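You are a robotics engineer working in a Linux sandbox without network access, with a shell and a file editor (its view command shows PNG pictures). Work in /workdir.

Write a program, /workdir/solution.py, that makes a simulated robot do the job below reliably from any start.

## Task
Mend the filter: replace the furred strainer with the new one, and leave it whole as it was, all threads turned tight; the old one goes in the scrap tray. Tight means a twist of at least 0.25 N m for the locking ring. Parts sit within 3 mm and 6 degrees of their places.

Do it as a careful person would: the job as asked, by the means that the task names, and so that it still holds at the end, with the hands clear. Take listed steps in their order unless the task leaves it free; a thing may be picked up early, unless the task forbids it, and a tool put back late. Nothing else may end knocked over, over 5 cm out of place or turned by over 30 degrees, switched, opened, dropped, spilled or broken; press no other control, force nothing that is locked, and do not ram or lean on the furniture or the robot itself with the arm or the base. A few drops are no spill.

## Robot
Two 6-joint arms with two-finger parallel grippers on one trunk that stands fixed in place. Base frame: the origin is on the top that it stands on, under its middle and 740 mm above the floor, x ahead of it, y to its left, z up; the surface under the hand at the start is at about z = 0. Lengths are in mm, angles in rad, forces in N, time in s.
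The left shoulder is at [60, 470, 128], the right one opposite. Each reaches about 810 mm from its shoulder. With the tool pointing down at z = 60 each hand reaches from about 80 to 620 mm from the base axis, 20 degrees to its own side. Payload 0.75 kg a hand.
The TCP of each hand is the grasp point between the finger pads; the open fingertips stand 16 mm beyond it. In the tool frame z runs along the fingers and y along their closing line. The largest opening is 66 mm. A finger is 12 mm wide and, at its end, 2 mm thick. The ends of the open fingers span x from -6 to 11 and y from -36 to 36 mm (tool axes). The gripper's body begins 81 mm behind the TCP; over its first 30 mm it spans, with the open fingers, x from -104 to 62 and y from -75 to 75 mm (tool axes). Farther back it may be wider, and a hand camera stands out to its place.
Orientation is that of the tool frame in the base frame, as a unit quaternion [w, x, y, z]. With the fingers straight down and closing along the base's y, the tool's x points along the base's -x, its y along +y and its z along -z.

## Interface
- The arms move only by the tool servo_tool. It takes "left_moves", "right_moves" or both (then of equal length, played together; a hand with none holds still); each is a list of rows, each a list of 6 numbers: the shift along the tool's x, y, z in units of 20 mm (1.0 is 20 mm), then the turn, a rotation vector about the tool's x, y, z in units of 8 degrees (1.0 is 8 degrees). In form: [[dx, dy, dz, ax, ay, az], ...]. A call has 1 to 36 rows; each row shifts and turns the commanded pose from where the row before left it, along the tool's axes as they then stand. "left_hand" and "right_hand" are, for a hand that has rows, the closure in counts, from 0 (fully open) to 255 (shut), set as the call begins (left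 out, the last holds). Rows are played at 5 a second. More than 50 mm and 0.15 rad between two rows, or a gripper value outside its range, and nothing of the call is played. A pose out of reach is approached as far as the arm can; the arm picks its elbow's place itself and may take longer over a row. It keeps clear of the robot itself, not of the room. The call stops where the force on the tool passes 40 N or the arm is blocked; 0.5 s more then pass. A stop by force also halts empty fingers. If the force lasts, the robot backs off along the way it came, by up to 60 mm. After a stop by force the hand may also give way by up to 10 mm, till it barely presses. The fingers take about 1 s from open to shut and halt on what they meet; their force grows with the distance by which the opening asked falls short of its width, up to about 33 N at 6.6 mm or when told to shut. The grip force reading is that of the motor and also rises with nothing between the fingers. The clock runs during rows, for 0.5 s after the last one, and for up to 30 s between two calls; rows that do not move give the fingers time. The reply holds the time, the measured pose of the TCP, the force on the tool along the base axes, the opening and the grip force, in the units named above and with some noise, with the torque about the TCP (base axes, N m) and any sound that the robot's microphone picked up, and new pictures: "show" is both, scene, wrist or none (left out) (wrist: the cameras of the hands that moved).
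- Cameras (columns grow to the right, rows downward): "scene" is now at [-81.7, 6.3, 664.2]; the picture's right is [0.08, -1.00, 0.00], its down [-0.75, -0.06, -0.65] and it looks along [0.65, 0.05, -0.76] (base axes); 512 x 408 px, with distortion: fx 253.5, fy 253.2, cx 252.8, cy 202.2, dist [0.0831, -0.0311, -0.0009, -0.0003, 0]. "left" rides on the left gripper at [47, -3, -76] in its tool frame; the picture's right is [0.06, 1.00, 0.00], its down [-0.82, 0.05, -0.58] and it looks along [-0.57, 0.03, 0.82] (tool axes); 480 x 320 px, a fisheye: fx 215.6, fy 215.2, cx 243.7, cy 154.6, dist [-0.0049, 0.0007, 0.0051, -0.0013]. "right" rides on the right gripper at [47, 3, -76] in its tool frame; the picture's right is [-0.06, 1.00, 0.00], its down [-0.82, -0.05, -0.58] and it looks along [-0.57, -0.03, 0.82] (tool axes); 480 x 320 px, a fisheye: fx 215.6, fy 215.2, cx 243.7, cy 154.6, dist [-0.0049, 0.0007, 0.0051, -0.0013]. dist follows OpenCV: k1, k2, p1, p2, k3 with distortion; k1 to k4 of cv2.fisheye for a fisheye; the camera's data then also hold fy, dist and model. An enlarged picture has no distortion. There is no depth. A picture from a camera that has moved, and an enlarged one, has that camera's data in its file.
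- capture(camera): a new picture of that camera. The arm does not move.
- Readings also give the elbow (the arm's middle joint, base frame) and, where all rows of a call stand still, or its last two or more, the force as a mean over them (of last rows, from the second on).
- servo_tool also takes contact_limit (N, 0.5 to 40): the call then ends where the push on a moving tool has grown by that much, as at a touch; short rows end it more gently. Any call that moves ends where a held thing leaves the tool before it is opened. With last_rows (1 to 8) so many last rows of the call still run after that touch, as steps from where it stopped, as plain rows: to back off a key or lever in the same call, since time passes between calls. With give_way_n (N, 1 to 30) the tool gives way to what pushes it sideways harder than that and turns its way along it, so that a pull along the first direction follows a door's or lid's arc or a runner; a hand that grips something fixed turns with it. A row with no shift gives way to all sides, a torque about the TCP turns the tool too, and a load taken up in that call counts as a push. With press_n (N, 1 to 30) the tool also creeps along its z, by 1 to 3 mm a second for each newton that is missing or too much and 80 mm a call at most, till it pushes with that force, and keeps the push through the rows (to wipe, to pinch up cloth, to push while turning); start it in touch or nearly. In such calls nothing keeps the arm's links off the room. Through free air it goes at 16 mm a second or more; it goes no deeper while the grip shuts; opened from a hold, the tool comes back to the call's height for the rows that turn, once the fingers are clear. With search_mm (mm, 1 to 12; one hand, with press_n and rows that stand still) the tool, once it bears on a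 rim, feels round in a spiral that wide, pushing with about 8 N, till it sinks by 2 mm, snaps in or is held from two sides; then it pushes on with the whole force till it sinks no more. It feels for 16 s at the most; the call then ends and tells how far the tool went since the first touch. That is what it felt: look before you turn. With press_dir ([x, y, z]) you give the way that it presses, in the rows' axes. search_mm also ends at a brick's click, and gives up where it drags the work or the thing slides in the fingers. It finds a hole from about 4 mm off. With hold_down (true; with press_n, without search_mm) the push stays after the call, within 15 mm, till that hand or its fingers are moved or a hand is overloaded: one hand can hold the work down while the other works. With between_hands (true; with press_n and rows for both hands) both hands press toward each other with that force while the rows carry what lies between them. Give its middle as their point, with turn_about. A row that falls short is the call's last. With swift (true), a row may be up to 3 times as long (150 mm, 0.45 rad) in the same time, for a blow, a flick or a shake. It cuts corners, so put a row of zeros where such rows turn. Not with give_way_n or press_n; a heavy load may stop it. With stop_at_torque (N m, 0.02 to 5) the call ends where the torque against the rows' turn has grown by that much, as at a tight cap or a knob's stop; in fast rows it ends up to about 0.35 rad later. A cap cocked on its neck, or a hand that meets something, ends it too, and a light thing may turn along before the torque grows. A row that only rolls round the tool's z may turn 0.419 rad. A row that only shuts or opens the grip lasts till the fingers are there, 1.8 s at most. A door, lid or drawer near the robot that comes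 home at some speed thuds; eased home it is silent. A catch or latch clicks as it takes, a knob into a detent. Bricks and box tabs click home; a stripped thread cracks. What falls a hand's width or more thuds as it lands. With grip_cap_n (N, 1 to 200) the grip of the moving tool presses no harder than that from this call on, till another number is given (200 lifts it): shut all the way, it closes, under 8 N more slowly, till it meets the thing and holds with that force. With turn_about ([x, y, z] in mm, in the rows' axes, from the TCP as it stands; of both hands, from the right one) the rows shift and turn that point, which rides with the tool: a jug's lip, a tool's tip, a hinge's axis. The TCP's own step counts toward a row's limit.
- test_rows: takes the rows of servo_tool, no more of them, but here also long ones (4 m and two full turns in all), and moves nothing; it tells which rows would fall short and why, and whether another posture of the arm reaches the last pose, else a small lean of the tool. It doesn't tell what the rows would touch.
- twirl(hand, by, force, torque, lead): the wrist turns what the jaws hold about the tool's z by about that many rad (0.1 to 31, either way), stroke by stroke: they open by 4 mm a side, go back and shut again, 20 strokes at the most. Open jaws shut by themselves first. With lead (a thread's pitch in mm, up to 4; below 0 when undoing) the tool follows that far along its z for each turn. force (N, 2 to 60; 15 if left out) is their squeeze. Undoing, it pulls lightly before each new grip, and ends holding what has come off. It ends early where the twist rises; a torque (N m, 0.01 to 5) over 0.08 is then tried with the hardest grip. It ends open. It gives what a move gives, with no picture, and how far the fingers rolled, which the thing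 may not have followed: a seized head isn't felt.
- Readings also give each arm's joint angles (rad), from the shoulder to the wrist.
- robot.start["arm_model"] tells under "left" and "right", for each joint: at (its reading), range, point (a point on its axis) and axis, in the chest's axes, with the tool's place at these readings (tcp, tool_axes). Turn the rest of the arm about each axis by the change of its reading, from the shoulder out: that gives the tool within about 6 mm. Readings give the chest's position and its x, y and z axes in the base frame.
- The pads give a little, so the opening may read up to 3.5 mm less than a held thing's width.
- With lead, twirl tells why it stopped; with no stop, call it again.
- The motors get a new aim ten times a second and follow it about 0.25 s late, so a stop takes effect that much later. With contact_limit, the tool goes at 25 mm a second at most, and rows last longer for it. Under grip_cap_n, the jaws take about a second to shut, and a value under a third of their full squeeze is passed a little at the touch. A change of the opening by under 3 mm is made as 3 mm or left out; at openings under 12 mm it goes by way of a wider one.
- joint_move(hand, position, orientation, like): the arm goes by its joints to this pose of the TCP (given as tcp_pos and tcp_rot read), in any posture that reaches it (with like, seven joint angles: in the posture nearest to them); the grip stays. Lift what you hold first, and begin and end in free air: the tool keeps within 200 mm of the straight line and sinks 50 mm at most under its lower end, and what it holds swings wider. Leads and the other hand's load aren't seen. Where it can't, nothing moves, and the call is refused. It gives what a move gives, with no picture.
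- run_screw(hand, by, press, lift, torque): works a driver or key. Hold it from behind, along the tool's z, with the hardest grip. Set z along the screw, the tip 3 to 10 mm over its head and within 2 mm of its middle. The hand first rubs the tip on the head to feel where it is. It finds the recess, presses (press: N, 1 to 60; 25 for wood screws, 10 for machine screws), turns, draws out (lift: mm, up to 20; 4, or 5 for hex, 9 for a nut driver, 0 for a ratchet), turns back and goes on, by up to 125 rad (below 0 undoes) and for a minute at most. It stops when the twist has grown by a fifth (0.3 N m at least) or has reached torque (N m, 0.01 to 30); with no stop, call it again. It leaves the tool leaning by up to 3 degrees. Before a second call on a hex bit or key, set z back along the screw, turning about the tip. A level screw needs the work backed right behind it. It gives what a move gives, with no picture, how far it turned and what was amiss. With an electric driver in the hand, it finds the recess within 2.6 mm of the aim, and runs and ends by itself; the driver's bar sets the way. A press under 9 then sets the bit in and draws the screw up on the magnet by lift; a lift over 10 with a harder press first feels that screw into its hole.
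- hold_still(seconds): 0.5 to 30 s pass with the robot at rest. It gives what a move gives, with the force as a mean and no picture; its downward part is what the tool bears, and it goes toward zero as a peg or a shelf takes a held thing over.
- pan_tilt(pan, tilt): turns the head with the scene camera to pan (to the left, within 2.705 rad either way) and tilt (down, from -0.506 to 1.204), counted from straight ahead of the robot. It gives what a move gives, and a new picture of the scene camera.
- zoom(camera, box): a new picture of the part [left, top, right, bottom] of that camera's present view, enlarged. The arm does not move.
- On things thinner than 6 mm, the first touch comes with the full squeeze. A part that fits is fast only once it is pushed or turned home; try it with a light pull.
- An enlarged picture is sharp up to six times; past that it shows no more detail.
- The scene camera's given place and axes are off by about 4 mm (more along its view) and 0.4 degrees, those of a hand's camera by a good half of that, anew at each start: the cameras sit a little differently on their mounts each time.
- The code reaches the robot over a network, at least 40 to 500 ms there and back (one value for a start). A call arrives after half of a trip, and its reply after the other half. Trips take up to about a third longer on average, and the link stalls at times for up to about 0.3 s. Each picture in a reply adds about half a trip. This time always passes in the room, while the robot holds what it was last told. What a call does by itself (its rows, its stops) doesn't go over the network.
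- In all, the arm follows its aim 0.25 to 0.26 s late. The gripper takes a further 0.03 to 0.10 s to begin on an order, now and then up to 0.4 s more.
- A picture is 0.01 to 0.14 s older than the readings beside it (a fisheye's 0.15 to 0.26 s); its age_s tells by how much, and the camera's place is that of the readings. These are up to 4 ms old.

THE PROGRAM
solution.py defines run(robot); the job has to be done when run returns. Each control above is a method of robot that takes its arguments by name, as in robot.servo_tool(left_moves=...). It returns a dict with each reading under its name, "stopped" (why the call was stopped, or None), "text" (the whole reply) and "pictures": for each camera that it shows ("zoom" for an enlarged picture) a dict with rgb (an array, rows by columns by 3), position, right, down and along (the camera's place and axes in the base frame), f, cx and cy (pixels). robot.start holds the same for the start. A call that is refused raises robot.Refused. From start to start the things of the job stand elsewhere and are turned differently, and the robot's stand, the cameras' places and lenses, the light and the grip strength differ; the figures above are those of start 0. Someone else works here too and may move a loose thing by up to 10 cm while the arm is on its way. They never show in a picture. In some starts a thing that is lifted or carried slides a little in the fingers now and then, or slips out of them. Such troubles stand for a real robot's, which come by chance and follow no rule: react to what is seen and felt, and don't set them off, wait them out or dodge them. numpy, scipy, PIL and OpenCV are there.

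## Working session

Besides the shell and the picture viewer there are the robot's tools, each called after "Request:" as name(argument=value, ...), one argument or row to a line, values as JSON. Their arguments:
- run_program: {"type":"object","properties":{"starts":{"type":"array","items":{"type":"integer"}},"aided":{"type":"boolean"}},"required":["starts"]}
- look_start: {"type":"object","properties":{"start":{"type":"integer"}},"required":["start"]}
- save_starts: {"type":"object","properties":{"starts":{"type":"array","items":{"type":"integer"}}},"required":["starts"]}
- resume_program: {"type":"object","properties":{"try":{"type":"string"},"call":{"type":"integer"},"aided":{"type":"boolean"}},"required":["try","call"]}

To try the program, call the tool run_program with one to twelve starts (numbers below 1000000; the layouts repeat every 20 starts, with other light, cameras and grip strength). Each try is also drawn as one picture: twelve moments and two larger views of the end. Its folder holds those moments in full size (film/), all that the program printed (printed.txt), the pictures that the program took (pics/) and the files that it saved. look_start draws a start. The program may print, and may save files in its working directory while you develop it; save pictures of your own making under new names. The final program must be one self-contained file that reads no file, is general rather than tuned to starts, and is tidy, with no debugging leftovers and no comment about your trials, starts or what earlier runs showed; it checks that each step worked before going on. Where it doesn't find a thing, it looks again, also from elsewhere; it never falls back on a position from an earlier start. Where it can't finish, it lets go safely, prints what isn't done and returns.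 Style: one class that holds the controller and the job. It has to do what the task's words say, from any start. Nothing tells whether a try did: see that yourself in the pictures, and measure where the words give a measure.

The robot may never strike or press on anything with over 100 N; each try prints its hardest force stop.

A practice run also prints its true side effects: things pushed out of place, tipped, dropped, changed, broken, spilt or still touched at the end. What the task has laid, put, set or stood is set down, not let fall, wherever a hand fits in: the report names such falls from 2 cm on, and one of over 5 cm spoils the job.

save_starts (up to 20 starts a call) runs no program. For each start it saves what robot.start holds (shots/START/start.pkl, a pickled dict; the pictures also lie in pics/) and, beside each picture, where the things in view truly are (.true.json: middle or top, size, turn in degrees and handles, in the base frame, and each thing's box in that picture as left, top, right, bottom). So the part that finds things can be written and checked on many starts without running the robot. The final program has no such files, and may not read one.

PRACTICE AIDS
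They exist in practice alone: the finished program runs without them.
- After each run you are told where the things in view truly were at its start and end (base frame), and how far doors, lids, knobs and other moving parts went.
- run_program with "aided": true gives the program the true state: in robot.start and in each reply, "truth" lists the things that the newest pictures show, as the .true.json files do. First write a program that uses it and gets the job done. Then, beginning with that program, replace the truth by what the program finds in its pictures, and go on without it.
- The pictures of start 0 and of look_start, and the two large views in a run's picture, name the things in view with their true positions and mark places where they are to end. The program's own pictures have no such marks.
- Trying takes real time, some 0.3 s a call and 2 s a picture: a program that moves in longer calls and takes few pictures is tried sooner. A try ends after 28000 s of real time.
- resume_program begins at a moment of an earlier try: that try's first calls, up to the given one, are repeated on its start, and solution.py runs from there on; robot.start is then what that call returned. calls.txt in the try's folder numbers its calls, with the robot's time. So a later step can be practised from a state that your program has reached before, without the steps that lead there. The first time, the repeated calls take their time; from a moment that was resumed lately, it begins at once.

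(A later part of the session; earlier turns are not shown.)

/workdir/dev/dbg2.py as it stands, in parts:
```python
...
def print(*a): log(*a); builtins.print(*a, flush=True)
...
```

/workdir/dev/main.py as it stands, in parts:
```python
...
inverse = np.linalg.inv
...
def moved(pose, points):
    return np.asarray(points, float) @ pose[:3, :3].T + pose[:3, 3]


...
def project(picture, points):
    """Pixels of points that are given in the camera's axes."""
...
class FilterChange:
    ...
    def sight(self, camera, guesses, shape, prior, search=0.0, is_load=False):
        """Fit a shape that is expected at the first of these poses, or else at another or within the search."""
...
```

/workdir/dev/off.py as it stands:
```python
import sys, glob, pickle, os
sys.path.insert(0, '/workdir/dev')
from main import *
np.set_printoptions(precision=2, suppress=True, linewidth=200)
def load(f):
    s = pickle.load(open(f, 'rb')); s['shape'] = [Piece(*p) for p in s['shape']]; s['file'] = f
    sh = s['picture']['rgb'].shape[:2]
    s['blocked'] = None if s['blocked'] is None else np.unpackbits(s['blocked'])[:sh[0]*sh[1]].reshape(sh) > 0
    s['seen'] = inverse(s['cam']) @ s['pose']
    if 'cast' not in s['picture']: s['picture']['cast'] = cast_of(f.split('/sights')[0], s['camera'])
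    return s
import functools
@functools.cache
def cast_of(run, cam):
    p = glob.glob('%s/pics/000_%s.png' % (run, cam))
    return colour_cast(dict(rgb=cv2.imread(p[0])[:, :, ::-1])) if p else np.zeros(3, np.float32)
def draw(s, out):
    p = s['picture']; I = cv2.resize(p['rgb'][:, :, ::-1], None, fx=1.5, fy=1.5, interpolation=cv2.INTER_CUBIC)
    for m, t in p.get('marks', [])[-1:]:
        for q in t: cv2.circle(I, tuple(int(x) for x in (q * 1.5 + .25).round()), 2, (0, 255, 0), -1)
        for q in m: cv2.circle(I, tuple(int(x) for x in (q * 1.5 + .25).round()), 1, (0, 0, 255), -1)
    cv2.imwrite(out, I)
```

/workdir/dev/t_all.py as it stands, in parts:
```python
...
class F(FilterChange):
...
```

```bash
cd /workdir; sed -n 800,1140p dev/main.py
```

```text
        self.debug("spot", hand, cells[best], margin[best], picture=dict(rgb=np.dstack([bare * 120, (margin > 0) * 255, (score > score.max() - .01) * 255]).astype(np.uint8)))  # DEBUG
        if room[best] < 35:
            raise RuntimeError("there is no room on the table")
        return np.r_[cells[best], 0]

    # ---- the ring ----

    def ring_place(self):
        return self.head(self.ring_height + RING_GRIP)

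    def swing(self, hand, start, end, lift=0.0, free=True, **options):
        """Carry the hand round the filter's axis; a gripped ring rises or sinks along its thread."""
        climb = 0 if free else PITCH / (2 * np.pi)
        angles = np.linspace(start, end, 2 + int(abs(end - start) / 0.095))[1:]
        heights = np.clip(self.ring_height + climb * (angles - start), RING_TIGHT, RING_FREE)
        self.ring_height = heights[-1]
        path = [self.station(hand, self.head(z + RING_GRIP + lift), a) for z, a in zip(heights, angles)]
        self.go(hand, *path, free=free, **options)

    def swing_range(self, hand):
        """The swings between which the wrist keeps clear of the camera's mast."""
        angles = np.linspace(-RING_SWING, RING_SWING, 19)
        wrists = np.array([moved(self.station(hand, self.ring_place(), a), -200 * UP) for a in angles])
        angles = angles[(np.linalg.norm(wrists[:, :2], axis=1) > 135) | (np.abs(angles) < 0.35)]
        return angles[0], angles[-1]

    def reach_for_ring(self, hand):
        """Straddle the bowl, calibrate over the whole swing and come down to the ring."""
        self.use(hand)
        self.guide[hand] = grip_frame(RING_LEAN)
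        self.view_head(hand, 50, 170)
        self.go(hand, self.station(hand, self.head(140)), self.station(hand, self.head(95)))
        low, high = self.swing_range(hand)
        for start, end in ((0, low), (low, high), (high, 0)):
            self.go(hand, *(self.station(hand, self.head(95), a) for a in np.linspace(start, end, 7)[1:]))
            self.look(hand)
        self.settle(hand, self.head(85), 1.5)
        self.go(hand, self.station(hand, self.ring_place()), step=8)
        return low, high

    def grip_ring(self, hand, start, end):
        """Swing the open fingers to the start of a stroke and shut them on the ring."""
        self.swing(hand, start, end)
        self.look(hand)
        self.settle(hand, self.ring_place(), 1.2, end)
        if abs(self.jaws(hand, True) - RING_WIDTH) > 2.5:
            raise RuntimeError("the fingers missed the ring")
        self.unsettle_head(1.0, 0.01)

    def leave_ring(self, hand, angle):
        self.go(hand, self.station(hand, self.head(85), angle), step=8)
        self.go(hand, *(self.station(hand, self.head(100), a) for a in np.linspace(angle, 0, 7)))

    def measure_ring(self, hand):
        """The height at which the ring is seen."""
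        self.look(hand)
        fit = self.sight(hand, [frame(self.head(self.ring_height))], RING, variances(0.7, 0.7, 4, 0.02, 0.02, 1e-3))
        self.debug_part("ring", fit.pose)  # DEBUG
        if fit.share < 0.4:
            raise RuntimeError("the ring is not to be seen")
        return fit.pose[2, 3]

    def twist(self, hand):
        """The torque about the filter's axis that resists tightening."""
        lever = (self.pose(hand)[:3, 3] - self.head()) / 1000
        return self.reading[hand + "_moment"][2] + np.cross(lever, self.force(hand))[2]

    def unscrew(self):
        """Turn the ring back until it comes up off its thread."""
        hand = self.nearest_hand(self.head())
        low, high = self.reach_for_ring(hand)
        angle, came_up = 0.0, False
        for _ in range(int(4 * 2 * np.pi / (high - low))):
            self.grip_ring(hand, angle, low)
            angle, came_up = self.loosening_stroke(hand, low, high)
            self.relax(hand)
            self.jaws(hand, False)
            if came_up:
                break
        self.leave_ring(hand, angle)
        height = self.measure_ring(hand)
        if not came_up or height < RING_FREE - 3:
            self.ring_height = np.clip(height, RING_TIGHT, RING_FREE)
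            raise RuntimeError("the ring is still on its thread")
        self.ring_height, self.screwed = RING_FREE, False

    def loosening_stroke(self, hand, start, end):
        """Turn the gripped ring back. Returns the swing reached and whether the ring is free.

        A free ring jams if it is turned on while it rests on the thread, so the last strokes pull it clear.
        """
        height = self.point(hand)[2]
        lift = height - self.ring_place()[2]
        if self.ring_height < RING_FREE - 1.3:
            self.swing(hand, start, end, lift, free=False, stop_at_torque=0.6)
            self.debug_stroke(hand)  # DEBUG
            return end, False
        if self.comes_up(hand, start, height):
            return start, True
        self.swing(hand, start, end, lift + RING_PULL / 2, free=False, stop_at_torque=0.3)
        self.debug_stroke(hand)  # DEBUG
        return end, self.comes_up(hand, end, height)

    def comes_up(self, hand, angle, height):
        """Whether the gripped ring follows a light pull; if so, it is put down again."""
        self.go(hand, self.station(hand, self.head(height + RING_PULL), angle), free=False)
        self.debug("rise", self.point(hand)[2] - height, self.force(hand))  # DEBUG
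        if self.point(hand)[2] < height + 0.4 * RING_PULL:
            return False
        self.go(hand, self.station(hand, self.head(height + 2), angle), free=False)
        return True

    def tighten(self):
        hand = self.nearest_hand(self.head())
        low, high = self.reach_for_ring(hand)
        angle, twists, self.screwed = 0.0, [], True
        for _ in range(int(5 * 2 * np.pi / (high - low))):
            self.grip_ring(hand, angle, high)
            angle = self.tightening_stroke(hand, high, low, twists)
            self.debug_stroke(hand)  # DEBUG
            self.relax(hand)
            self.jaws(hand, False)
            if at_stop(twists):
                break
        self.unsettle_head(3.0, 0.1)
        self.leave_ring(hand, angle)
        if self.measure_ring(hand) > RING_TIGHT + 3:
            self.unscrew()
            raise RuntimeError("the ring does not go down its thread")
        if np.mean(excess(twists)[-2:]) < TWIST_ENOUGH:
            raise RuntimeError("the ring is not tight")
        self.tight = True

    def tightening_stroke(self, hand, angle, end, twists):
        """Turn the gripped ring, in ever smaller steps as it nears its stop. Returns the swing reached."""
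        while angle > end + 1e-6 and not at_stop(twists):
            step = 0.05 if excess(twists)[-1] > 0.13 else 0.12 if self.ring_height < RING_TIGHT + 1.2 else 0.6
            step = min(step, angle - end)
            self.swing(hand, angle, angle - step, free=False)
            angle -= step
            twists.append(self.twist(hand))
            self.debug("twist", angle, self.ring_height, twists[-1], excess(twists)[-1], self.force(hand))  # DEBUG
        return angle

    # ---- the parts ----

    def whereabouts(self, hand, name, search=0.0):
        """Look at a part and return where its foot is."""
        if name in self.stack:
            self.look(hand)
            return self.head(PARTS[name].seat)
        self.inspect(hand, name, search)
        return self.places[name]

    def take(self, hand, name, goal):
        """Grip a part, lift it clear and check that it came."""
        part, fitted = PARTS[name], name in self.stack
        foot = self.head(part.seat) if fitted else self.places[name]
        self.use(hand)
        highest = max(TRAVEL_HEIGHT, carrying_height(name) + part.grip)
        self.guide[hand] = grip_frame(self.lean_for(hand, highest, foot, goal))
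        self.travel(hand, foot + UP * (part.top + 25) - 20 * np.r_[unit(self.outward(hand, foot)), 0])
        foot = self.whereabouts(hand, name, 25)
        self.go(hand, self.station(hand, foot + UP * (part.top + 18)))
        foot = self.whereabouts(hand, name)
        self.go(hand, self.station(hand, foot + UP * (part.grip + 8)), step=12)
        foot = self.whereabouts(hand, name)
        self.settle(hand, foot + UP * part.grip, 1.0)
        opening = self.jaws(hand, True)
        self.debug("take", name, opening, self.force(hand))  # DEBUG
        if abs(opening - part.width) > 2:
            raise RuntimeError("the fingers missed the %s" % name)
        x, _, z = moved(inverse(self.pose(hand) @ self.guide[hand]), foot)
        self.guide[hand] = self.as_gripped[hand] = self.guide[hand] @ frame([x, 0, z])
        self.held[hand] = name
        self.places.pop(name, None)
        if fitted:
            self.stack.remove(name)
            self.unsettle_head(0.5, 0.005)
        for rise in (4, 10, 16, 23):
            self.go(hand, self.station(hand, foot + UP * rise), free=False)
            self.debug("lift", rise, self.point(hand) - foot, self.force(hand))  # DEBUG
            if self.point(hand)[2] < foot[2] + rise - 13:
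                self.go(hand, self.station(hand, foot), free=False)
                self.release(hand)
                if fitted and name == "bowl":
                    self.stack.append(name)
                    self.screwed = True
                raise RuntimeError("the %s is stuck" % name)
        self.go(hand, self.station(hand, np.r_[foot[:2], carrying_height(name)]), step=12)
        self.check_load(hand)

    def check_load(self, hand):
        name = self.held[hand]
        if abs(self.reading[hand + "_opening"] - PARTS[name].width) > 4:
            raise RuntimeError("the %s has slipped out" % name)
        self.inspect_load(hand)

    def carry(self, hand, place):
        """Bring the held part over the place, checking just short of it that it still hangs clear."""
        height = carrying_height(self.held[hand])
        back = (self.point(hand) - place)[:2]
        for stop in [place[:2] + 75 * unit(back)] * int(np.linalg.norm(back) > 90) + [place[:2]]:
            self.travel(hand, np.r_[stop, height], height)
            self.check_load(hand)

    def let_go(self, hand):
        """Open the fingers round the standing part and draw them up past its top."""
        top, foot = PARTS[self.held[hand]].top, self.point(hand)
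        self.release(hand)
        self.go(hand, self.station(hand, foot + UP * (top + 22)), step=12)
        return foot

    def set_down(self, hand, place):
        name = self.held[hand]
        self.carry(hand, place)
        self.go(hand, self.station(hand, place + UP * 45))
        self.check_load(hand)
        self.go(hand, self.station(hand, place + UP * 18), step=8)
        self.go(hand, self.station(hand, place + UP * 9), step=5)
        if self.lower(hand, place - UP * 12) > place[2] + 8:
            raise RuntimeError("something is under the %s" % name)
        self.places[name] = self.let_go(hand)
        self.inspect(hand, name, 12)

    def put_away(self, hand):
        """Stand the held part on the table, or the old strainer in the scrap tray."""
        self.make_room(hand)
        if self.held[hand] != "old strainer":
            return self.set_down(hand, self.free_spot(hand))
        self.carry(hand, self.places["scrap tray"])
        tray = self.find("scene", SCRAP_TRAY)
        if tray is not None:
            self.places["scrap tray"] = np.r_[tray[:2, 3], 4]
        self.set_down(hand, self.places["scrap tray"])

    def remove(self, name):
        """Take a part off the filter, or from where it should not be, and put it away."""
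        place = self.places.get(name, self.head())
        goal = self.places["scrap tray"] if name == "old strainer" else place
        hand = self.nearest_hand(place, goal)
        self.take(hand, name, goal)
        self.put_away(hand)

    def install(self, name):
        """Fetch a part and lower it onto the filter."""
        hand, part = self.nearest_hand(self.head(), self.places[name]), PARTS[name]
        self.take(hand, name, self.head())
        outward = np.r_[unit(self.outward(hand, self.head())), 0]
        for shift in (0, 0, -1.5, 1.5):
            self.carry(hand, self.head())
            self.travel(hand, self.head(part.entry + 22), 0)
            self.look(hand)
            self.check_load(hand)
            seat = self.head(part.seat) + shift * outward
            self.go(hand, self.station(hand, np.r_[seat[:2], part.entry + 12]), step=6)
            self.settle(hand, np.r_[seat[:2], part.entry + 6], 1.0)
            if self.lower(hand, seat - UP * 8) < part.seat + 4:
                break
        else:
            raise RuntimeError("the %s does not go on" % name)
        self.let_go(hand)
        self.stack.append(name)
        self.unsettle_head(0.5, 0.005)
        self.look(hand)
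        if not self.is_seated(hand, name, frame(self.head())):
            raise RuntimeError("the %s is not seated" % name)

    # ---- the job ----

    def take_stock(self):
        """Draw the hands back and find everything that is not in them."""
        for hand in sorted(HANDS, key=lambda hand: hand != self.active):
            self.withdraw(hand)
        self.active = None
        self.lens["scene"] = self.table = self.call("pan_tilt", pan=0.0, tilt=1.0)["pictures"]["scene"]
        head = self.locate("filter", PLATE)
        self.belief[SLOT["head"]] = *head[:2, 3], np.arctan2(head[1, 0], head[0, 0])
        self.unsettle_head(7, 0.012)
        free = [name for name in PARTS if name not in self.held.values()]
        if not self.screwed:
            while self.stack and not self.is_seated("scene", self.stack[-1], head):
                self.stack.pop()
            for name in free:
                if PARTS[name].tier == len(self.stack) and self.is_seated("scene", name, head):
                    self.stack.append(name)
        self.places = {"scrap tray": np.r_[self.locate("scrap tray", SCRAP_TRAY)[:2, 3], 4]}
        for name in free:
            if name not in self.stack:
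                self.places[name] = np.r_[self.locate(name, self.shape(name))[:2, 3], 2]

    def is_scrapped(self):
        place = self.places.get("old strainer")
        return place is not None and np.linalg.norm(place - self.places["scrap tray"]) < 60

    def undone(self):
        """What is left of the job."""
        left = [] if self.is_scrapped() else ["put the old strainer in the scrap tray"]
        left += ["fit the " + name for i, name in enumerate(ORDER) if self.stack[:i + 1] != ORDER[:i + 1]]
        return left + ([] if self.tight else ["tighten the ring"])

    def work(self):
        """Carry the job on from the state that it is in."""
        for hand in HANDS:
            if self.held[hand]:
                self.put_away(hand)
        while self.stack != ORDER[:len(self.stack)]:
            if self.screwed:
                self.unscrew()
            self.remove(self.stack[-1])
        if not self.is_scrapped():
            self.remove("old strainer")
        for name in ORDER[len(self.stack):]:
            self.install(name)
        if not self.tight:
            self.tighten()

    def give_up(self):
        """Set down what is held and take the hands clear."""
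        for hand, action in product(HANDS, (self.withdraw, self.put_away, self.withdraw)):
            if self.held[hand] or action == self.withdraw:
                try:
                    action(hand)
                except self.troubles as trouble:
                    print("Trouble: %s." % trouble)
        print("Not done: %s." % (", ".join(self.undone()) or "the last check"))

    def run(self):
        for _ in range(ATTEMPTS):
            try:
                self.take_stock()
                if not self.undone():
                    return print("The filter is mended.")
                self.work()
            except self.troubles as trouble:
                print("Trouble: %s." % trouble)
        self.give_up()


def run(robot):
    FilterChange(robot).run()
```

```bash
cd /workdir; ls runs | tail -15; ls runs/041_start63; grep -n -i -B12 -A12 "trouble" runs/041_start63/log.txt | head -80
```

```text
038_start6
039_start6
040_start6
041_start62
041_start63
041_start64
041_start65
041_start66
041_start67
041_start68
041_start69
041_start70
041_start71
041_start72
041_start73
c0.pkl
c1.pkl
c10.pkl
c11.pkl
c2.pkl
c3.pkl
c4.pkl
c5.pkl
c6.pkl
c7.pkl
c8.pkl
c9.pkl
calls.txt
dbg
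film
film.png
log.txt
pics
printed.txt
sights
solution.py
79-[101] rise 0.13 [ -2.1   1.3 -10.2] 
80-[102] stroke ring 50.7 p [-2.53  5.3  -0.7 ] F [-6.  10.7 -1.5] tw -0.11 56.5
81-[103] rise -0.32 [  1.5   1.6 -11.2] 
82-[107] sight left blue [ 2.8   3.67 -0.17  0.06 -0.05 -1.22] [0.2  0.17 0.27 0.13 0.15 0.33] 0.88 n 1 dbg/107_21.jpg
83-[107]   surprise 16.7 
84-      head [402.14  58.81] yaw 55.1 err off [ -8.52   3.45 -11.78  32.22 -15.5   41.3 ]
85-[108] settle 1 [ 0.91  0.63 -1.09] 
86-[110] rise -0.04 [  1.4  -3.5 -10.2] 
87-[111] stroke ring 51.0 p [-0.17  1.64  5.88] F [-3.7  6.2  1.1] tw -0.08 57.2
88-[112] rise 11.53 [-0.1 -0.5 -2. ] 
89-[113] STOPPED servo_tool stopped in row 1 (left hand): the force on the tool passed its limit at 40 N (the readings are from after the stop); the commanded pose is now the measured one
90-[113] TEXT servo_tool ['stopped in row 1 (left hand): the force on the tool passed its limit at 40 N (the readings are from after the stop); the commanded pose is now the m
91:Trouble: stopped in row 1 (left hand): the force on the tool passed its limit at 40 N (the readings are from after the stop); the commanded pose is now the measured one.
92-CHECKPOINT c2 call 113 clock 248.4 real 743 ===== stock
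93-[122] sight scene blue [-0.81 -2.33 -3.7   0.22 -0.08 -3.6 ] [0.59 0.69 1.22 0.28 0.23 0.19] 0.92 n 1 dbg/122_22.jpg
94-      part filter [391.52  68.06  -3.7 ] tilt [ 0.13 -0.19]
95-[124] sight scene red [-8.58 -3.61 -6.68  0.32  0.06  4.58] [0.34 0.61 0.93 0.27 0.25 0.16] 0.82 n 1 dbg/124_23.jpg
96-      part scrap tray [ 333.86 -218.47   -6.68] tilt [0.32 0.08]
97-[126] sight scene white [-5.14 -2.65 -0.26  0.09  0.14 -1.53] [1.66 1.2  2.93 0.27 0.31 8.77] 1.0 n 1 dbg/126_24.jpg
98-      part new strainer [266.86 259.35  -0.26] tilt [ 0.14 -0.09]
99-STOCK ['old strainer', 'cap', 'bowl'] {'scrap tray': array([ 333.86, -218.47,    4.  ]), 'new strainer': array([266.86, 259.35,   2.  ])} {'left': None, 'right': None}
100-CHECKPOINT c3 call 126 clock 262.8 real 781 ===== unscrew
101-[128] sight left blue [ -1.5  -11.93   0.06  -0.04   0.19  -0.33] [0.09 0.17 0.29 0.14 0.12 0.14] 0.96 n 1 dbg/128_25.jpg
102-[128]   surprise 3.38 
103-      head [400.54  60.63] yaw 53.2 err off [ -8.89   3.59 -12.6   30.72 -13.19  38.66]
```

```bash
cd /workdir; cat dev/t_load.py; cat dev/t_all.py; cat dev/dbg2.py
```

```text
import sys; sys.path.insert(0,'/workdir/dev')
from t_all import *
def job(a):
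    i,f=a; rng=np.random.default_rng(i); d=load(f)
    tint=d['shape'][0].tint; top,grip={'dark':(98,58),'blue':(15,13)}.get(tint,(78,50))
    r0=F(d).sight(d['camera'],d['guesses'],d['shape'],d['prior'],is_load=True); ref=r0.pose; out=[]
    if r0.share<.7: return out
    for trial in range(2):
        s=[rng.uniform(0,top-grip+3),rng.uniform(0,min(10,top-grip+3))][trial]; a=[0,rng.uniform(-.3,.3)][trial]
        hold=UP*grip
        g=ref@frame(hold,turn([0,a,0]))@frame(-hold+UP*s); hold=hold-UP*s
        guesses=[g@frame(hold,turn([0,w,0]))@frame(-hold-UP*z) for w in (0,-.25,.25) for z in np.arange(0,max(top-grip,0)+6,8)]
        lever=np.eye(6); lever[0,4],lever[1,3]=-hold[2],hold[2]
        r=F(d).sight(d['camera'],guesses,d['shape'],lever@variances(1.5,.5,3,.02,.06,1e-3)@lever.T,is_load=True)
        out.append((f,tint,trial,s,a,gap(ref,r.pose),r.share))
    return out
if __name__=='__main__':
    fs=[f for f,t,l in pickle.load(open('/tmp/index.pkl','rb')) if l and f[5:8] in ('035','041')][::2]
    R=sum(Pool().map(job,list(enumerate(fs))),[])
    for tint in ('white','rust','blue','dark'):
        for trial in (0,1):
            X=[r for r in R if r[1]==tint and r[2]==trial]; e=np.array([r[5] for r in X]); q=[.5,.9,.97,1]
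            print(tint,trial,len(X),'xy',np.quantile(np.linalg.norm(e[:,:2],axis=1),q),'z',np.quantile(np.abs(e[:,2]),q),'tilt',np.quantile(np.linalg.norm(e[:,3:5],axis=1)*57,q),'share',np.quantile([r[6] for r in X],[0,.05,.5]))
    for f,t,trial,s,a,e,sh in R:
        if abs(e[2])>4: print(f[5:],t,'slide %.0f swing %.2f'%(s,a),e*[1,1,1,57,57,57],'%.2f'%sh)
import sys; sys.path.insert(0,'/workdir/dev')
from off import *
from multiprocessing import Pool
cv2.setNumThreads(1)
class F(FilterChange):
    def __init__(s,d): s.d=d
    def camera(s,n): return s.d['cam']
    def enlarge(s,*a): return s.d['picture']
    def blocked(s,*a): return s.d['blocked']
    def debug_fit(s,*a): pass
def job(f):
    d=load(f); G=list(d['guesses'])
    r=F(d).sight(d['camera'],G,d['shape'],d['prior'],*d['a'],**d['k'])
    kind=d['shape'][0].tint+'_'+('load' if d['k'].get('is_load') else ('scene' if d['camera']=='scene' else 'hand')+('_seat' if d['pose'][2,3]>40 else ''))
    return f,kind,gap(G[0],r.pose),r.share,d['result'][2],len(d['picture'].get('marks',[]))
if __name__=='__main__':
    if not os.path.exists('/tmp/index.pkl'):
        fs=sorted(f for p in ('029','032','035','041') for f in glob.glob('runs/%s_start*/sights/*.pkl'%p)); I=[]
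        for f in fs: d=pickle.load(open(f,'rb')); I.append((f,d['shape'][0][0],bool(d['k'].get('is_load'))))
        pickle.dump(I,open('/tmp/index.pkl','wb'))
    I=pickle.load(open('/tmp/index.pkl','rb'))
    fs=[f for f,t,l in I if eval(sys.argv[1])]
    R=Pool().map(job,fs); pickle.dump(R,open('/tmp/all_res.pkl','wb'))
    for kind in sorted({r[1] for r in R}):
        X=[r for r in R if r[1]==kind]; q=[.01,.05,.15,.3,.5,.8]
        s='%-16s n %d share %s old %s'%(kind,len(X),np.quantile([r[3] for r in X],q),np.quantile([r[4] for r in X],q))
        if 'load' in kind:
            e=np.array([r[2] for r in X]); s+=' xy %s z %s'%(np.quantile(np.linalg.norm(e[:,:2],axis=1),[.5,.9,.97,1]),np.quantile(np.abs(e[:,2]),[.5,.9,.97,1]))
        print(s)
    for f,k,e,sh,old,n in R:
        if 'load' in k and (np.linalg.norm(e[:2])>2.2 or abs(e[2])>4 or sh<.7): print(k,f[5:],e*[1,1,1,57,57,57],'%.2f old %.2f'%(sh,old),n)
    for kind in ('white_scene_seat','white_scene','white_hand','white_hand_seat'):
        print(kind,[(f[9:].replace('/sights/',':')[5:-4],'%.2f'%sh,'%.2f'%old) for f,k,e,sh,old,n in R if k==kind and .5<sh<.88])

import pickle, os, time, traceback, builtins
np.set_printoptions(precision=2, suppress=True, linewidth=200)
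TN = {'filter': 'inlet filter head', 'bowl': 'filter bowl', 'cap': 'centring cap', 'old strainer': 'furred strainer', 'ring': 'locking ring'}
LOG = open('log.txt', 'w')
def log(*a): builtins.print(*a, file=LOG, flush=True)
def print(*a): log(*a); builtins.print(*a, flush=True)
PKEYS = ('rgb', 'position', 'right', 'down', 'along', 'f', 'cx', 'cy', 'fy', 'dist', 'model', 'cast')
class D(FilterChange):
    ncall = 0; npic = 0; ncheck = 0; truth = {}; skip_stock = False
    def debug(self, *a, picture=None):
        tag = ''
        if picture is not None:
            I = cv2.resize(picture['rgb'][:, :, ::-1], None, fx=1.5, fy=1.5, interpolation=cv2.INTER_CUBIC)
            for m, t, _ in sorted(picture.get('marks', []), key=lambda m: -m[2])[:1]:
                for q in t: cv2.circle(I, tuple(int(x) for x in (q * 1.5 + .25).round()), 2, (0, 255, 0), -1)
                for q in m: cv2.circle(I, tuple(int(x) for x in (q * 1.5 + .25).round()), 1, (0, 0, 255), -1)
            os.makedirs('dbg', exist_ok=True); self.npic += 1
            tag = 'dbg/%03d_%d.jpg' % (self.ncall, self.npic); cv2.imwrite(tag, I, [1, 88])
        log('[%d]' % self.ncall, *[round(float(x), 2) if isinstance(x, (float, np.floating)) else x for x in a], tag)
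    def debug_fit(self, camera, shape, fit, picture):
        k = [1, 1, 1, 57, 57, 57]
        self.debug('sight', camera, shape[0].tint, fit.change * k, np.sqrt(np.diag(fit.covariance)) * k, fit.share, 'n', len(picture.get('marks', [])), picture=picture)
    def sight(self, camera, guesses, shape, prior, *a, **k):
        keep = dict(camera=camera, pose=guesses[0], guesses=guesses, cam=self.camera(camera), shape=[tuple(p) for p in shape], prior=prior, a=a, k=k)
        r = super().sight(camera, guesses, shape, prior, *a, **k)
        pic = {x: v for x, v in self.lastzoom.items() if x in PKEYS}
        os.makedirs('sights', exist_ok=True)
        pickle.dump(dict(keep, picture=pic, result=tuple(r)[1:], truth=dict(self.truth), blocked=np.packbits(self.blocked(camera, pic, not k.get('is_load'))) if camera in HANDS else None), open('sights/%03d.pkl' % self.ncall, 'wb'))
        return r
    def inspect_load(self, hand):
        g = self.guide[hand]; super().inspect_load(hand); d = gap(g, self.guide[hand])
        hold = moved(inverse(self.guide[hand]), GRIP_POINT); log('      hold', hold)
        if np.linalg.norm(d[:3]) > 6: print('[%d] load %s moved' % (self.ncall, self.held[hand]), d * [1, 1, 1, 57, 57, 57], 'hold', hold)
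    def debug_head(self, hand):
        t = self.truth.get(TN['filter'])
        e = (self.head()[:2] - t['centre'][:2], round((np.degrees(self.belief[-1]) - t['yaw'] + 90) % 180 - 90, 1)) if t else ''
        log('      head', self.head()[:2], 'yaw %.1f' % np.degrees(self.belief[-1]), 'err', *e, 'off', self.belief[SLOT[hand]] * 1e3)
    def debug_part(self, name, pose):
        t = self.truth.get(TN.get(name, name)); e = ()
        if t:
            h = t['size'][2] / 2; e = ('err', moved(pose, UP * h) - t['centre'], 'true tilt', t['tilt'])
        log('      part', name, pose[:3, 3], 'tilt', np.degrees(pose[:2, 2]), *e)
    def debug_stroke(self, hand):
        t = self.truth.get(TN['ring']); u = self.truth.get(TN['filter'])
        log('[%d] stroke' % self.ncall, 'ring %.1f' % self.ring_height, 'p', self.point(hand) - self.ring_place(), 'F', self.force(hand), 'tw %.2f' % self.twist(hand), self.reading[hand + '_opening'],
              *(('T ring', t['yaw'], t['foot_top_z'][0], 'head', u['centre'][:2], u['yaw']) if t and u else ()))
    def call(self, name, **k):
        r = super().call(name, **k); self.ncall += 1
        if name == 'zoom': self.lastzoom = dict(r['pictures']['zoom'], cast=self.cast[k['camera']])
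        for t in r.get('truth') or []: self.truth[t['name']] = t
        if r.get('stopped'): print('[%d] STOPPED' % self.ncall, name, r['stopped'])
        extra = [l for l in r['text'].split('\n') if l and not l.startswith(('clock', 'left', 'right', 'chest', 'head pan', 'taken')) and 'f, cx and cy' not in l and 'stops so far' not in l]
        if extra: print('[%d] TEXT' % self.ncall, name, str(extra)[:150])
        return r
    def checkpoint(self, label):
        name = 'c%d' % self.ncheck; self.ncheck += 1
        pickle.dump({k: v for k, v in self.__dict__.items() if k not in ('robot', 'lastzoom', 'troubles', 'debug')}, open(name + '.pkl', 'wb'))
        log('CHECKPOINT', name, 'call', self.ncall, 'clock', self.reading.get('clock'), 'real %.0f' % (time.time() - T0), '=====', label)
        if LAST and label == LAST: raise SystemExit
    @classmethod
    def restore(cls, robot, path):
        s = cls.__new__(cls); s.__dict__.update(pickle.load(open('/workdir/runs/' + path + '.pkl', 'rb'))); s.robot = robot; s.troubles = (RuntimeError, ValueError, robot.Refused)
        s.skip_stock = True
        if not hasattr(s, 'cast'): s.cast = {c: colour_cast(p) for c, p in s.lens.items()}
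        return s
    @classmethod
    def fresh(cls, robot):
        s = cls(robot); s.truth = {t['name']: t for t in robot.start.get('truth', [])}
        return s
    def take_stock(self):
        if self.skip_stock: self.skip_stock = False; return
        self.checkpoint('stock'); super().take_stock(); log('STOCK', self.stack, self.places, self.held)
    def unscrew(self): self.checkpoint('unscrew'); super().unscrew()
    def remove(self, name): self.checkpoint('remove ' + name); super().remove(name)
    def install(self, name): self.checkpoint('install ' + name); super().install(name)
    def tighten(self): self.checkpoint('tighten'); super().tighten()
    def tightening_stroke(self, hand, angle, end, twists):
        r = super().tightening_stroke(hand, angle, end, twists)
        if at_stop(twists): print('last twists', np.array(twists[-4:]), 'excess', excess(twists)[-2:])
        return r
T0 = time.time()
def run(robot):
    d = D.restore(robot, FROM) if FROM else D.fresh(robot)
    try: d.run()
    except SystemExit: pass
```

```bash
cd /workdir; nproc; ls /tmp/index.pkl; cat dev/t_show.py; cat dev/off.py; python3 - <<'E'
import pickle
I=pickle.load(open('/tmp/index.pkl','rb'))
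L=[f for f,t,l in I if l and t=='white']
print(len(L)); print(L[::12])
E
```

```text
2
/tmp/index.pkl
import sys; sys.path.insert(0,'/workdir/dev')
from off import *
ims=[]
for f in sys.argv[1:]:
    d=load(f); pic=d['picture']; S=1.5
    I=cv2.resize(pic['rgb'][:,:,::-1],None,fx=S,fy=S,interpolation=cv2.INTER_CUBIC).copy()
    B=cv2.resize(d['blocked'].astype(np.uint8),I.shape[1::-1],interpolation=0)>0; I[B]=I[B]*0.7+np.array([60,0,0])
    g=d['guesses'][0]
    for tint,rows in outline(d['shape'],moved(inverse(g),d['cam'][:3,3])):
        for q in project(pic,moved(inverse(d['cam'])@g,rows[:,0])): cv2.circle(I,tuple(int(x) for x in q*S),2,(0,0,255),-1)
    T=tinted(pic,d['shape'][0].tint)[...,0]; T=(T-T.min())/(T.max()-T.min())*255
    ims.append(np.hstack([I,cv2.cvtColor(cv2.resize(T.astype(np.uint8),I.shape[1::-1]),cv2.COLOR_GRAY2BGR)]))
    print(f,pic['rgb'].shape,pic['f'],moved(inverse(g),d['cam'][:3,3]))
w=max(i.shape[1] for i in ims)
cv2.imwrite('/tmp/m.png',np.vstack([np.pad(i,((0,0),(0,w-i.shape[1]),(0,0))) for i in ims]))
import sys, glob, pickle, os
sys.path.insert(0, '/workdir/dev')
from main import *
np.set_printoptions(precision=2, suppress=True, linewidth=200)
def load(f):
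    s = pickle.load(open(f, 'rb')); s['shape'] = [Piece(*p) for p in s['shape']]; s['file'] = f
    sh = s['picture']['rgb'].shape[:2]
    s['blocked'] = None if s['blocked'] is None else np.unpackbits(s['blocked'])[:sh[0]*sh[1]].reshape(sh) > 0
    s['seen'] = inverse(s['cam']) @ s['pose']
    if 'cast' not in s['picture']: s['picture']['cast'] = cast_of(f.split('/sights')[0], s['camera'])
    return s
import functools
@functools.cache
def cast_of(run, cam):
    p = glob.glob('%s/pics/000_%s.png' % (run, cam))
    return colour_cast(dict(rgb=cv2.imread(p[0])[:, :, ::-1])) if p else np.zeros(3, np.float32)
def draw(s, out):
    p = s['picture']; I = cv2.resize(p['rgb'][:, :, ::-1], None, fx=1.5, fy=1.5, interpolation=cv2.INTER_CUBIC)
    for m, t in p.get('marks', [])[-1:]:
        for q in t: cv2.circle(I, tuple(int(x) for x in (q * 1.5 + .25).round()), 2, (0, 255, 0), -1)
        for q in m: cv2.circle(I, tuple(int(x) for x in (q * 1.5 + .25).round()), 1, (0, 0, 255), -1)
    cv2.imwrite(out, I)
168
['runs/029_start32/sights/231.pkl', 'runs/029_start36/sights/236.pkl', 'runs/029_start39/sights/221.pkl', 'runs/029_start42/sights/220.pkl', 'runs/032_start44/sights/399.pkl', 'runs/032_start47/sights/290.pkl', 'runs/035_start50/sights/221.pkl', 'runs/035_start53/sights/223.pkl', 'runs/035_start56/sights/226.pkl', 'runs/035_start59/sights/287.pkl', 'runs/041_start62/sights/241.pkl', 'runs/041_start65/sights/239.pkl', 'runs/041_start68/sights/251.pkl', 'runs/041_start71/sights/232.pkl']
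```

```bash
cd /workdir; python3 dev/t_show.py runs/035_start50/sights/221.pkl runs/041_start62/sights/241.pkl runs/041_start68/sights/251.pkl
```

```text
runs/035_start50/sights/221.pkl (480, 480, 3) 451.5 [-72.83  -2.25 118.9 ]
runs/041_start62/sights/241.pkl (480, 480, 3) 454.8 [-71.34  -1.48 118.87]
runs/041_start68/sights/251.pkl (480, 480, 3) 450.7 [-69.91  -0.48 117.5 ]
```

View /tmp/m.png

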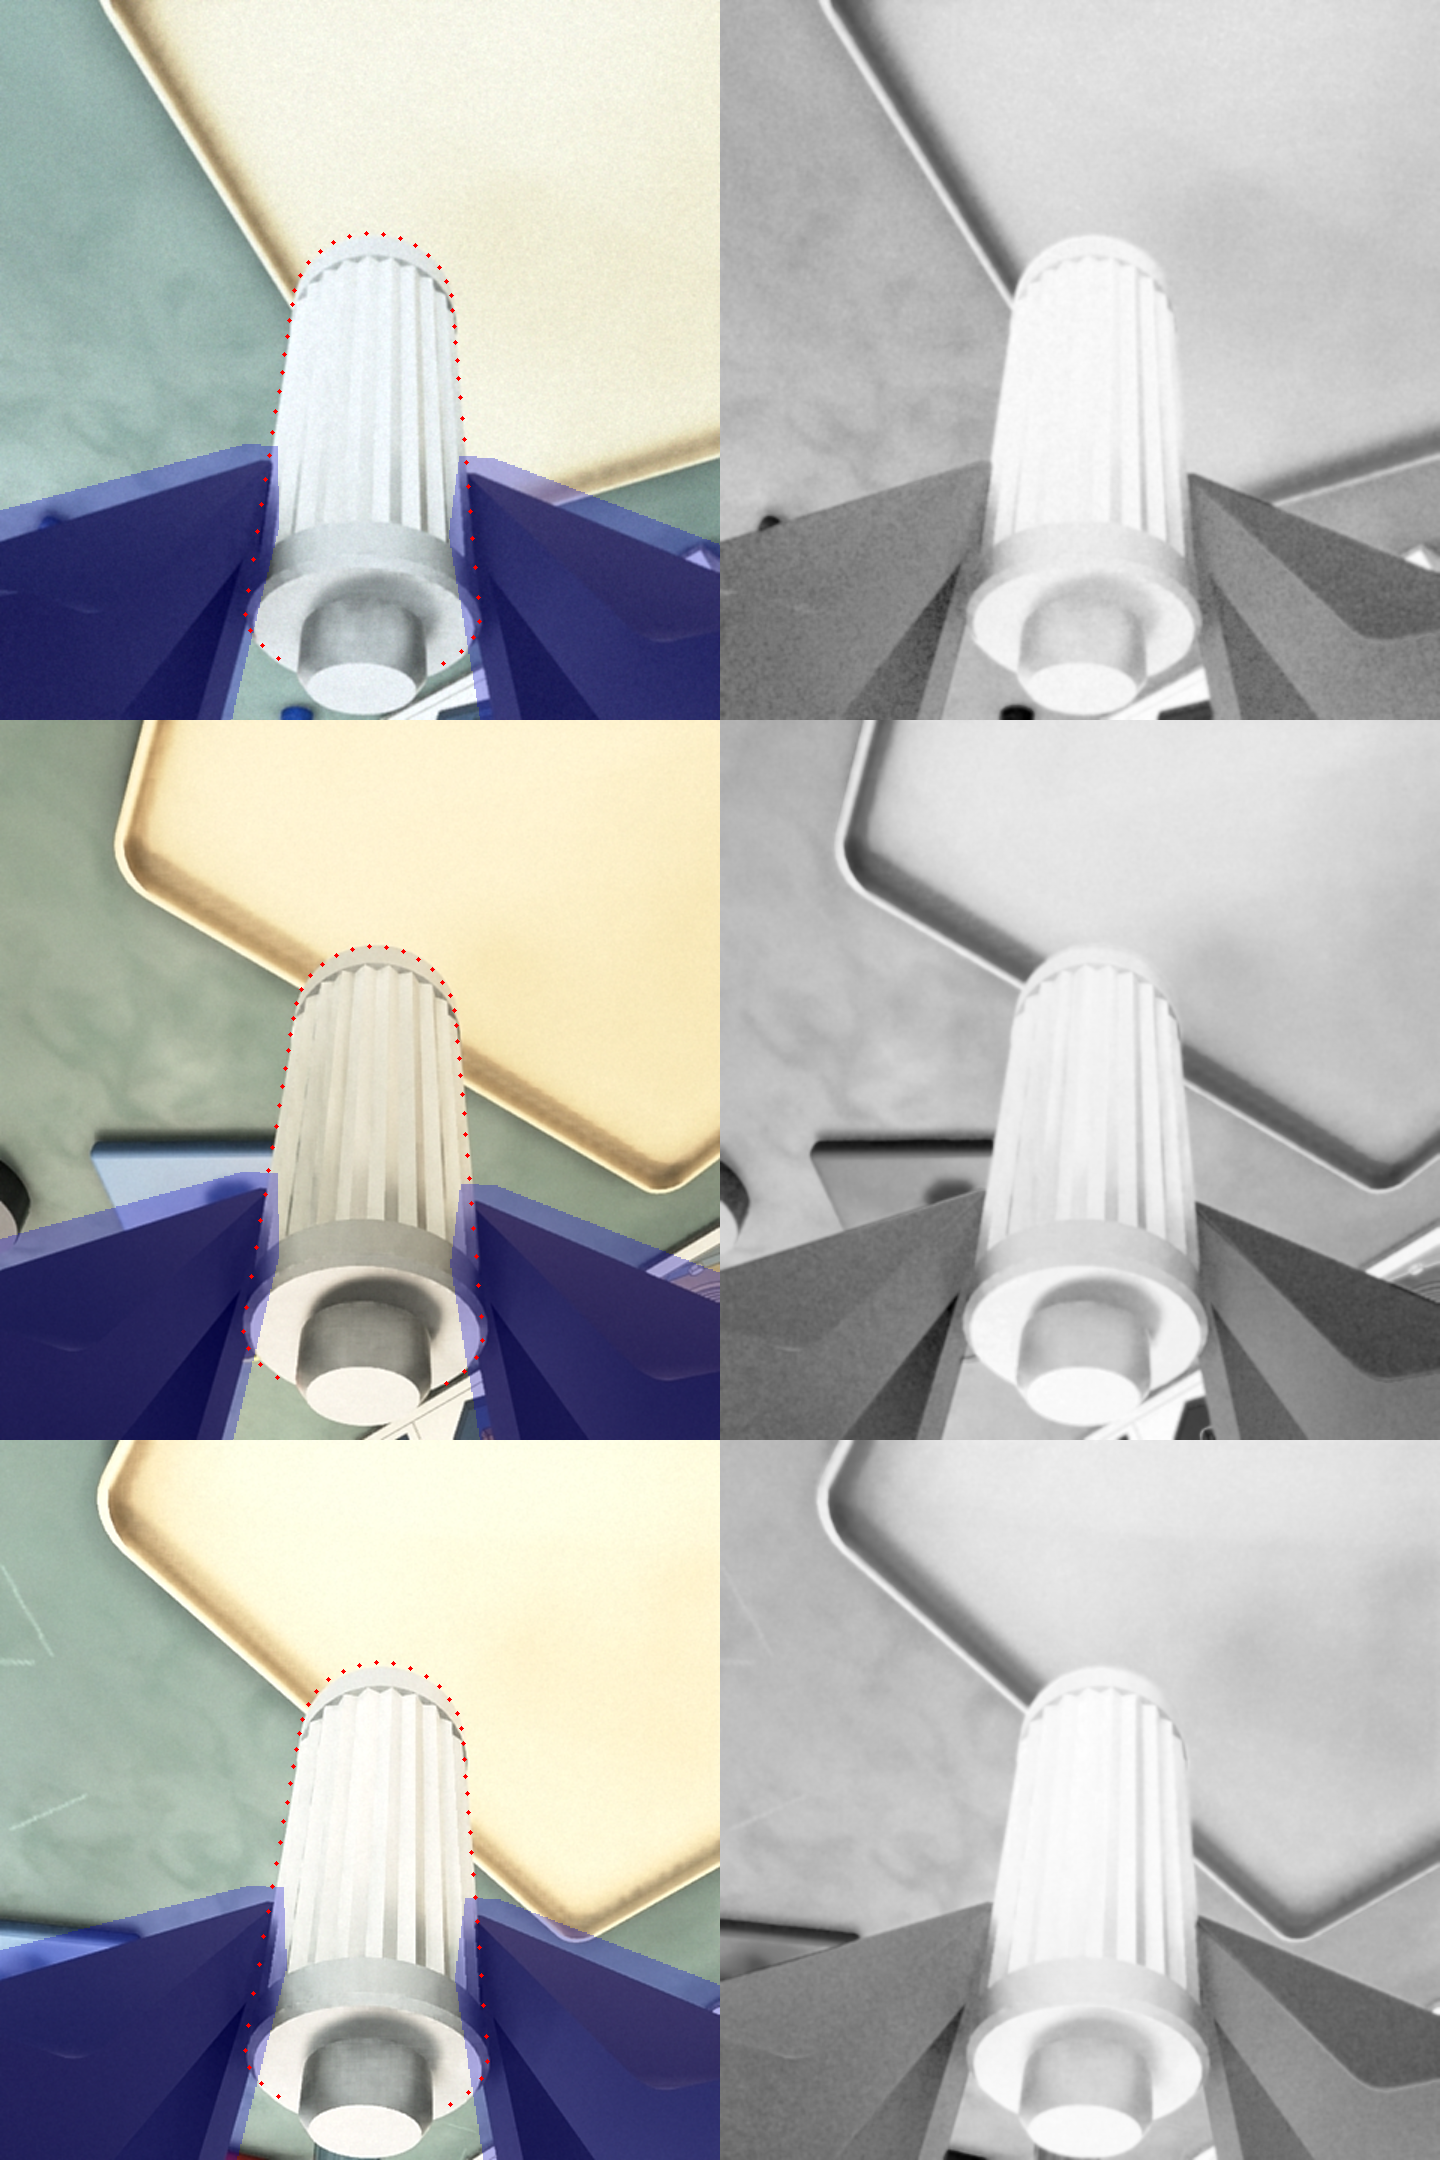

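```bash
cd /workdir; cat > dev/t_top.py <<'E'
import sys; sys.path.insert(0,'/workdir/dev')
from t_all import *
I=pickle.load(open('/tmp/index.pkl','rb'))
ims=[]
for tint in ('white','rust'):
    L=[f for f,t,l in I if l and t==tint]
    for f in L[3::len(L)//10][:10]:
        d=load(f); pic=d['picture']
        r=F(d).sight(d['camera'],d['guesses'],d['shape'],d['prior'],is_load=True)
        seen=inverse(d['cam'])@r.pose
        a=np.arange(16)*np.pi/8; circ=lambda R,z:project(pic,moved(seen,np.c_[R*np.cos(a),R*np.sin(a),np.full(16,z)]))
        c=circ(0,73)[0]; S=2
        M=np.array([[S,0,160-S*c[0]],[0,S,160-S*c[1]]])
        J=cv2.warpAffine(pic['rgb'][:,:,::-1].copy(),M,(320,300),flags=cv2.INTER_CUBIC)
        for R,z in((6,78),(14,70)):
            for q in circ(R,z): cv2.circle(J,tuple(int(x) for x in M@np.r_[q,1]),1,(0,0,255),-1)
        ims.append(J)
cv2.imwrite('/tmp/m.png',np.vstack([np.hstack(ims[i:i+5]) for i in range(0,20,5)]))
E
python3 dev/t_top.py
```

```text
(no output)
```

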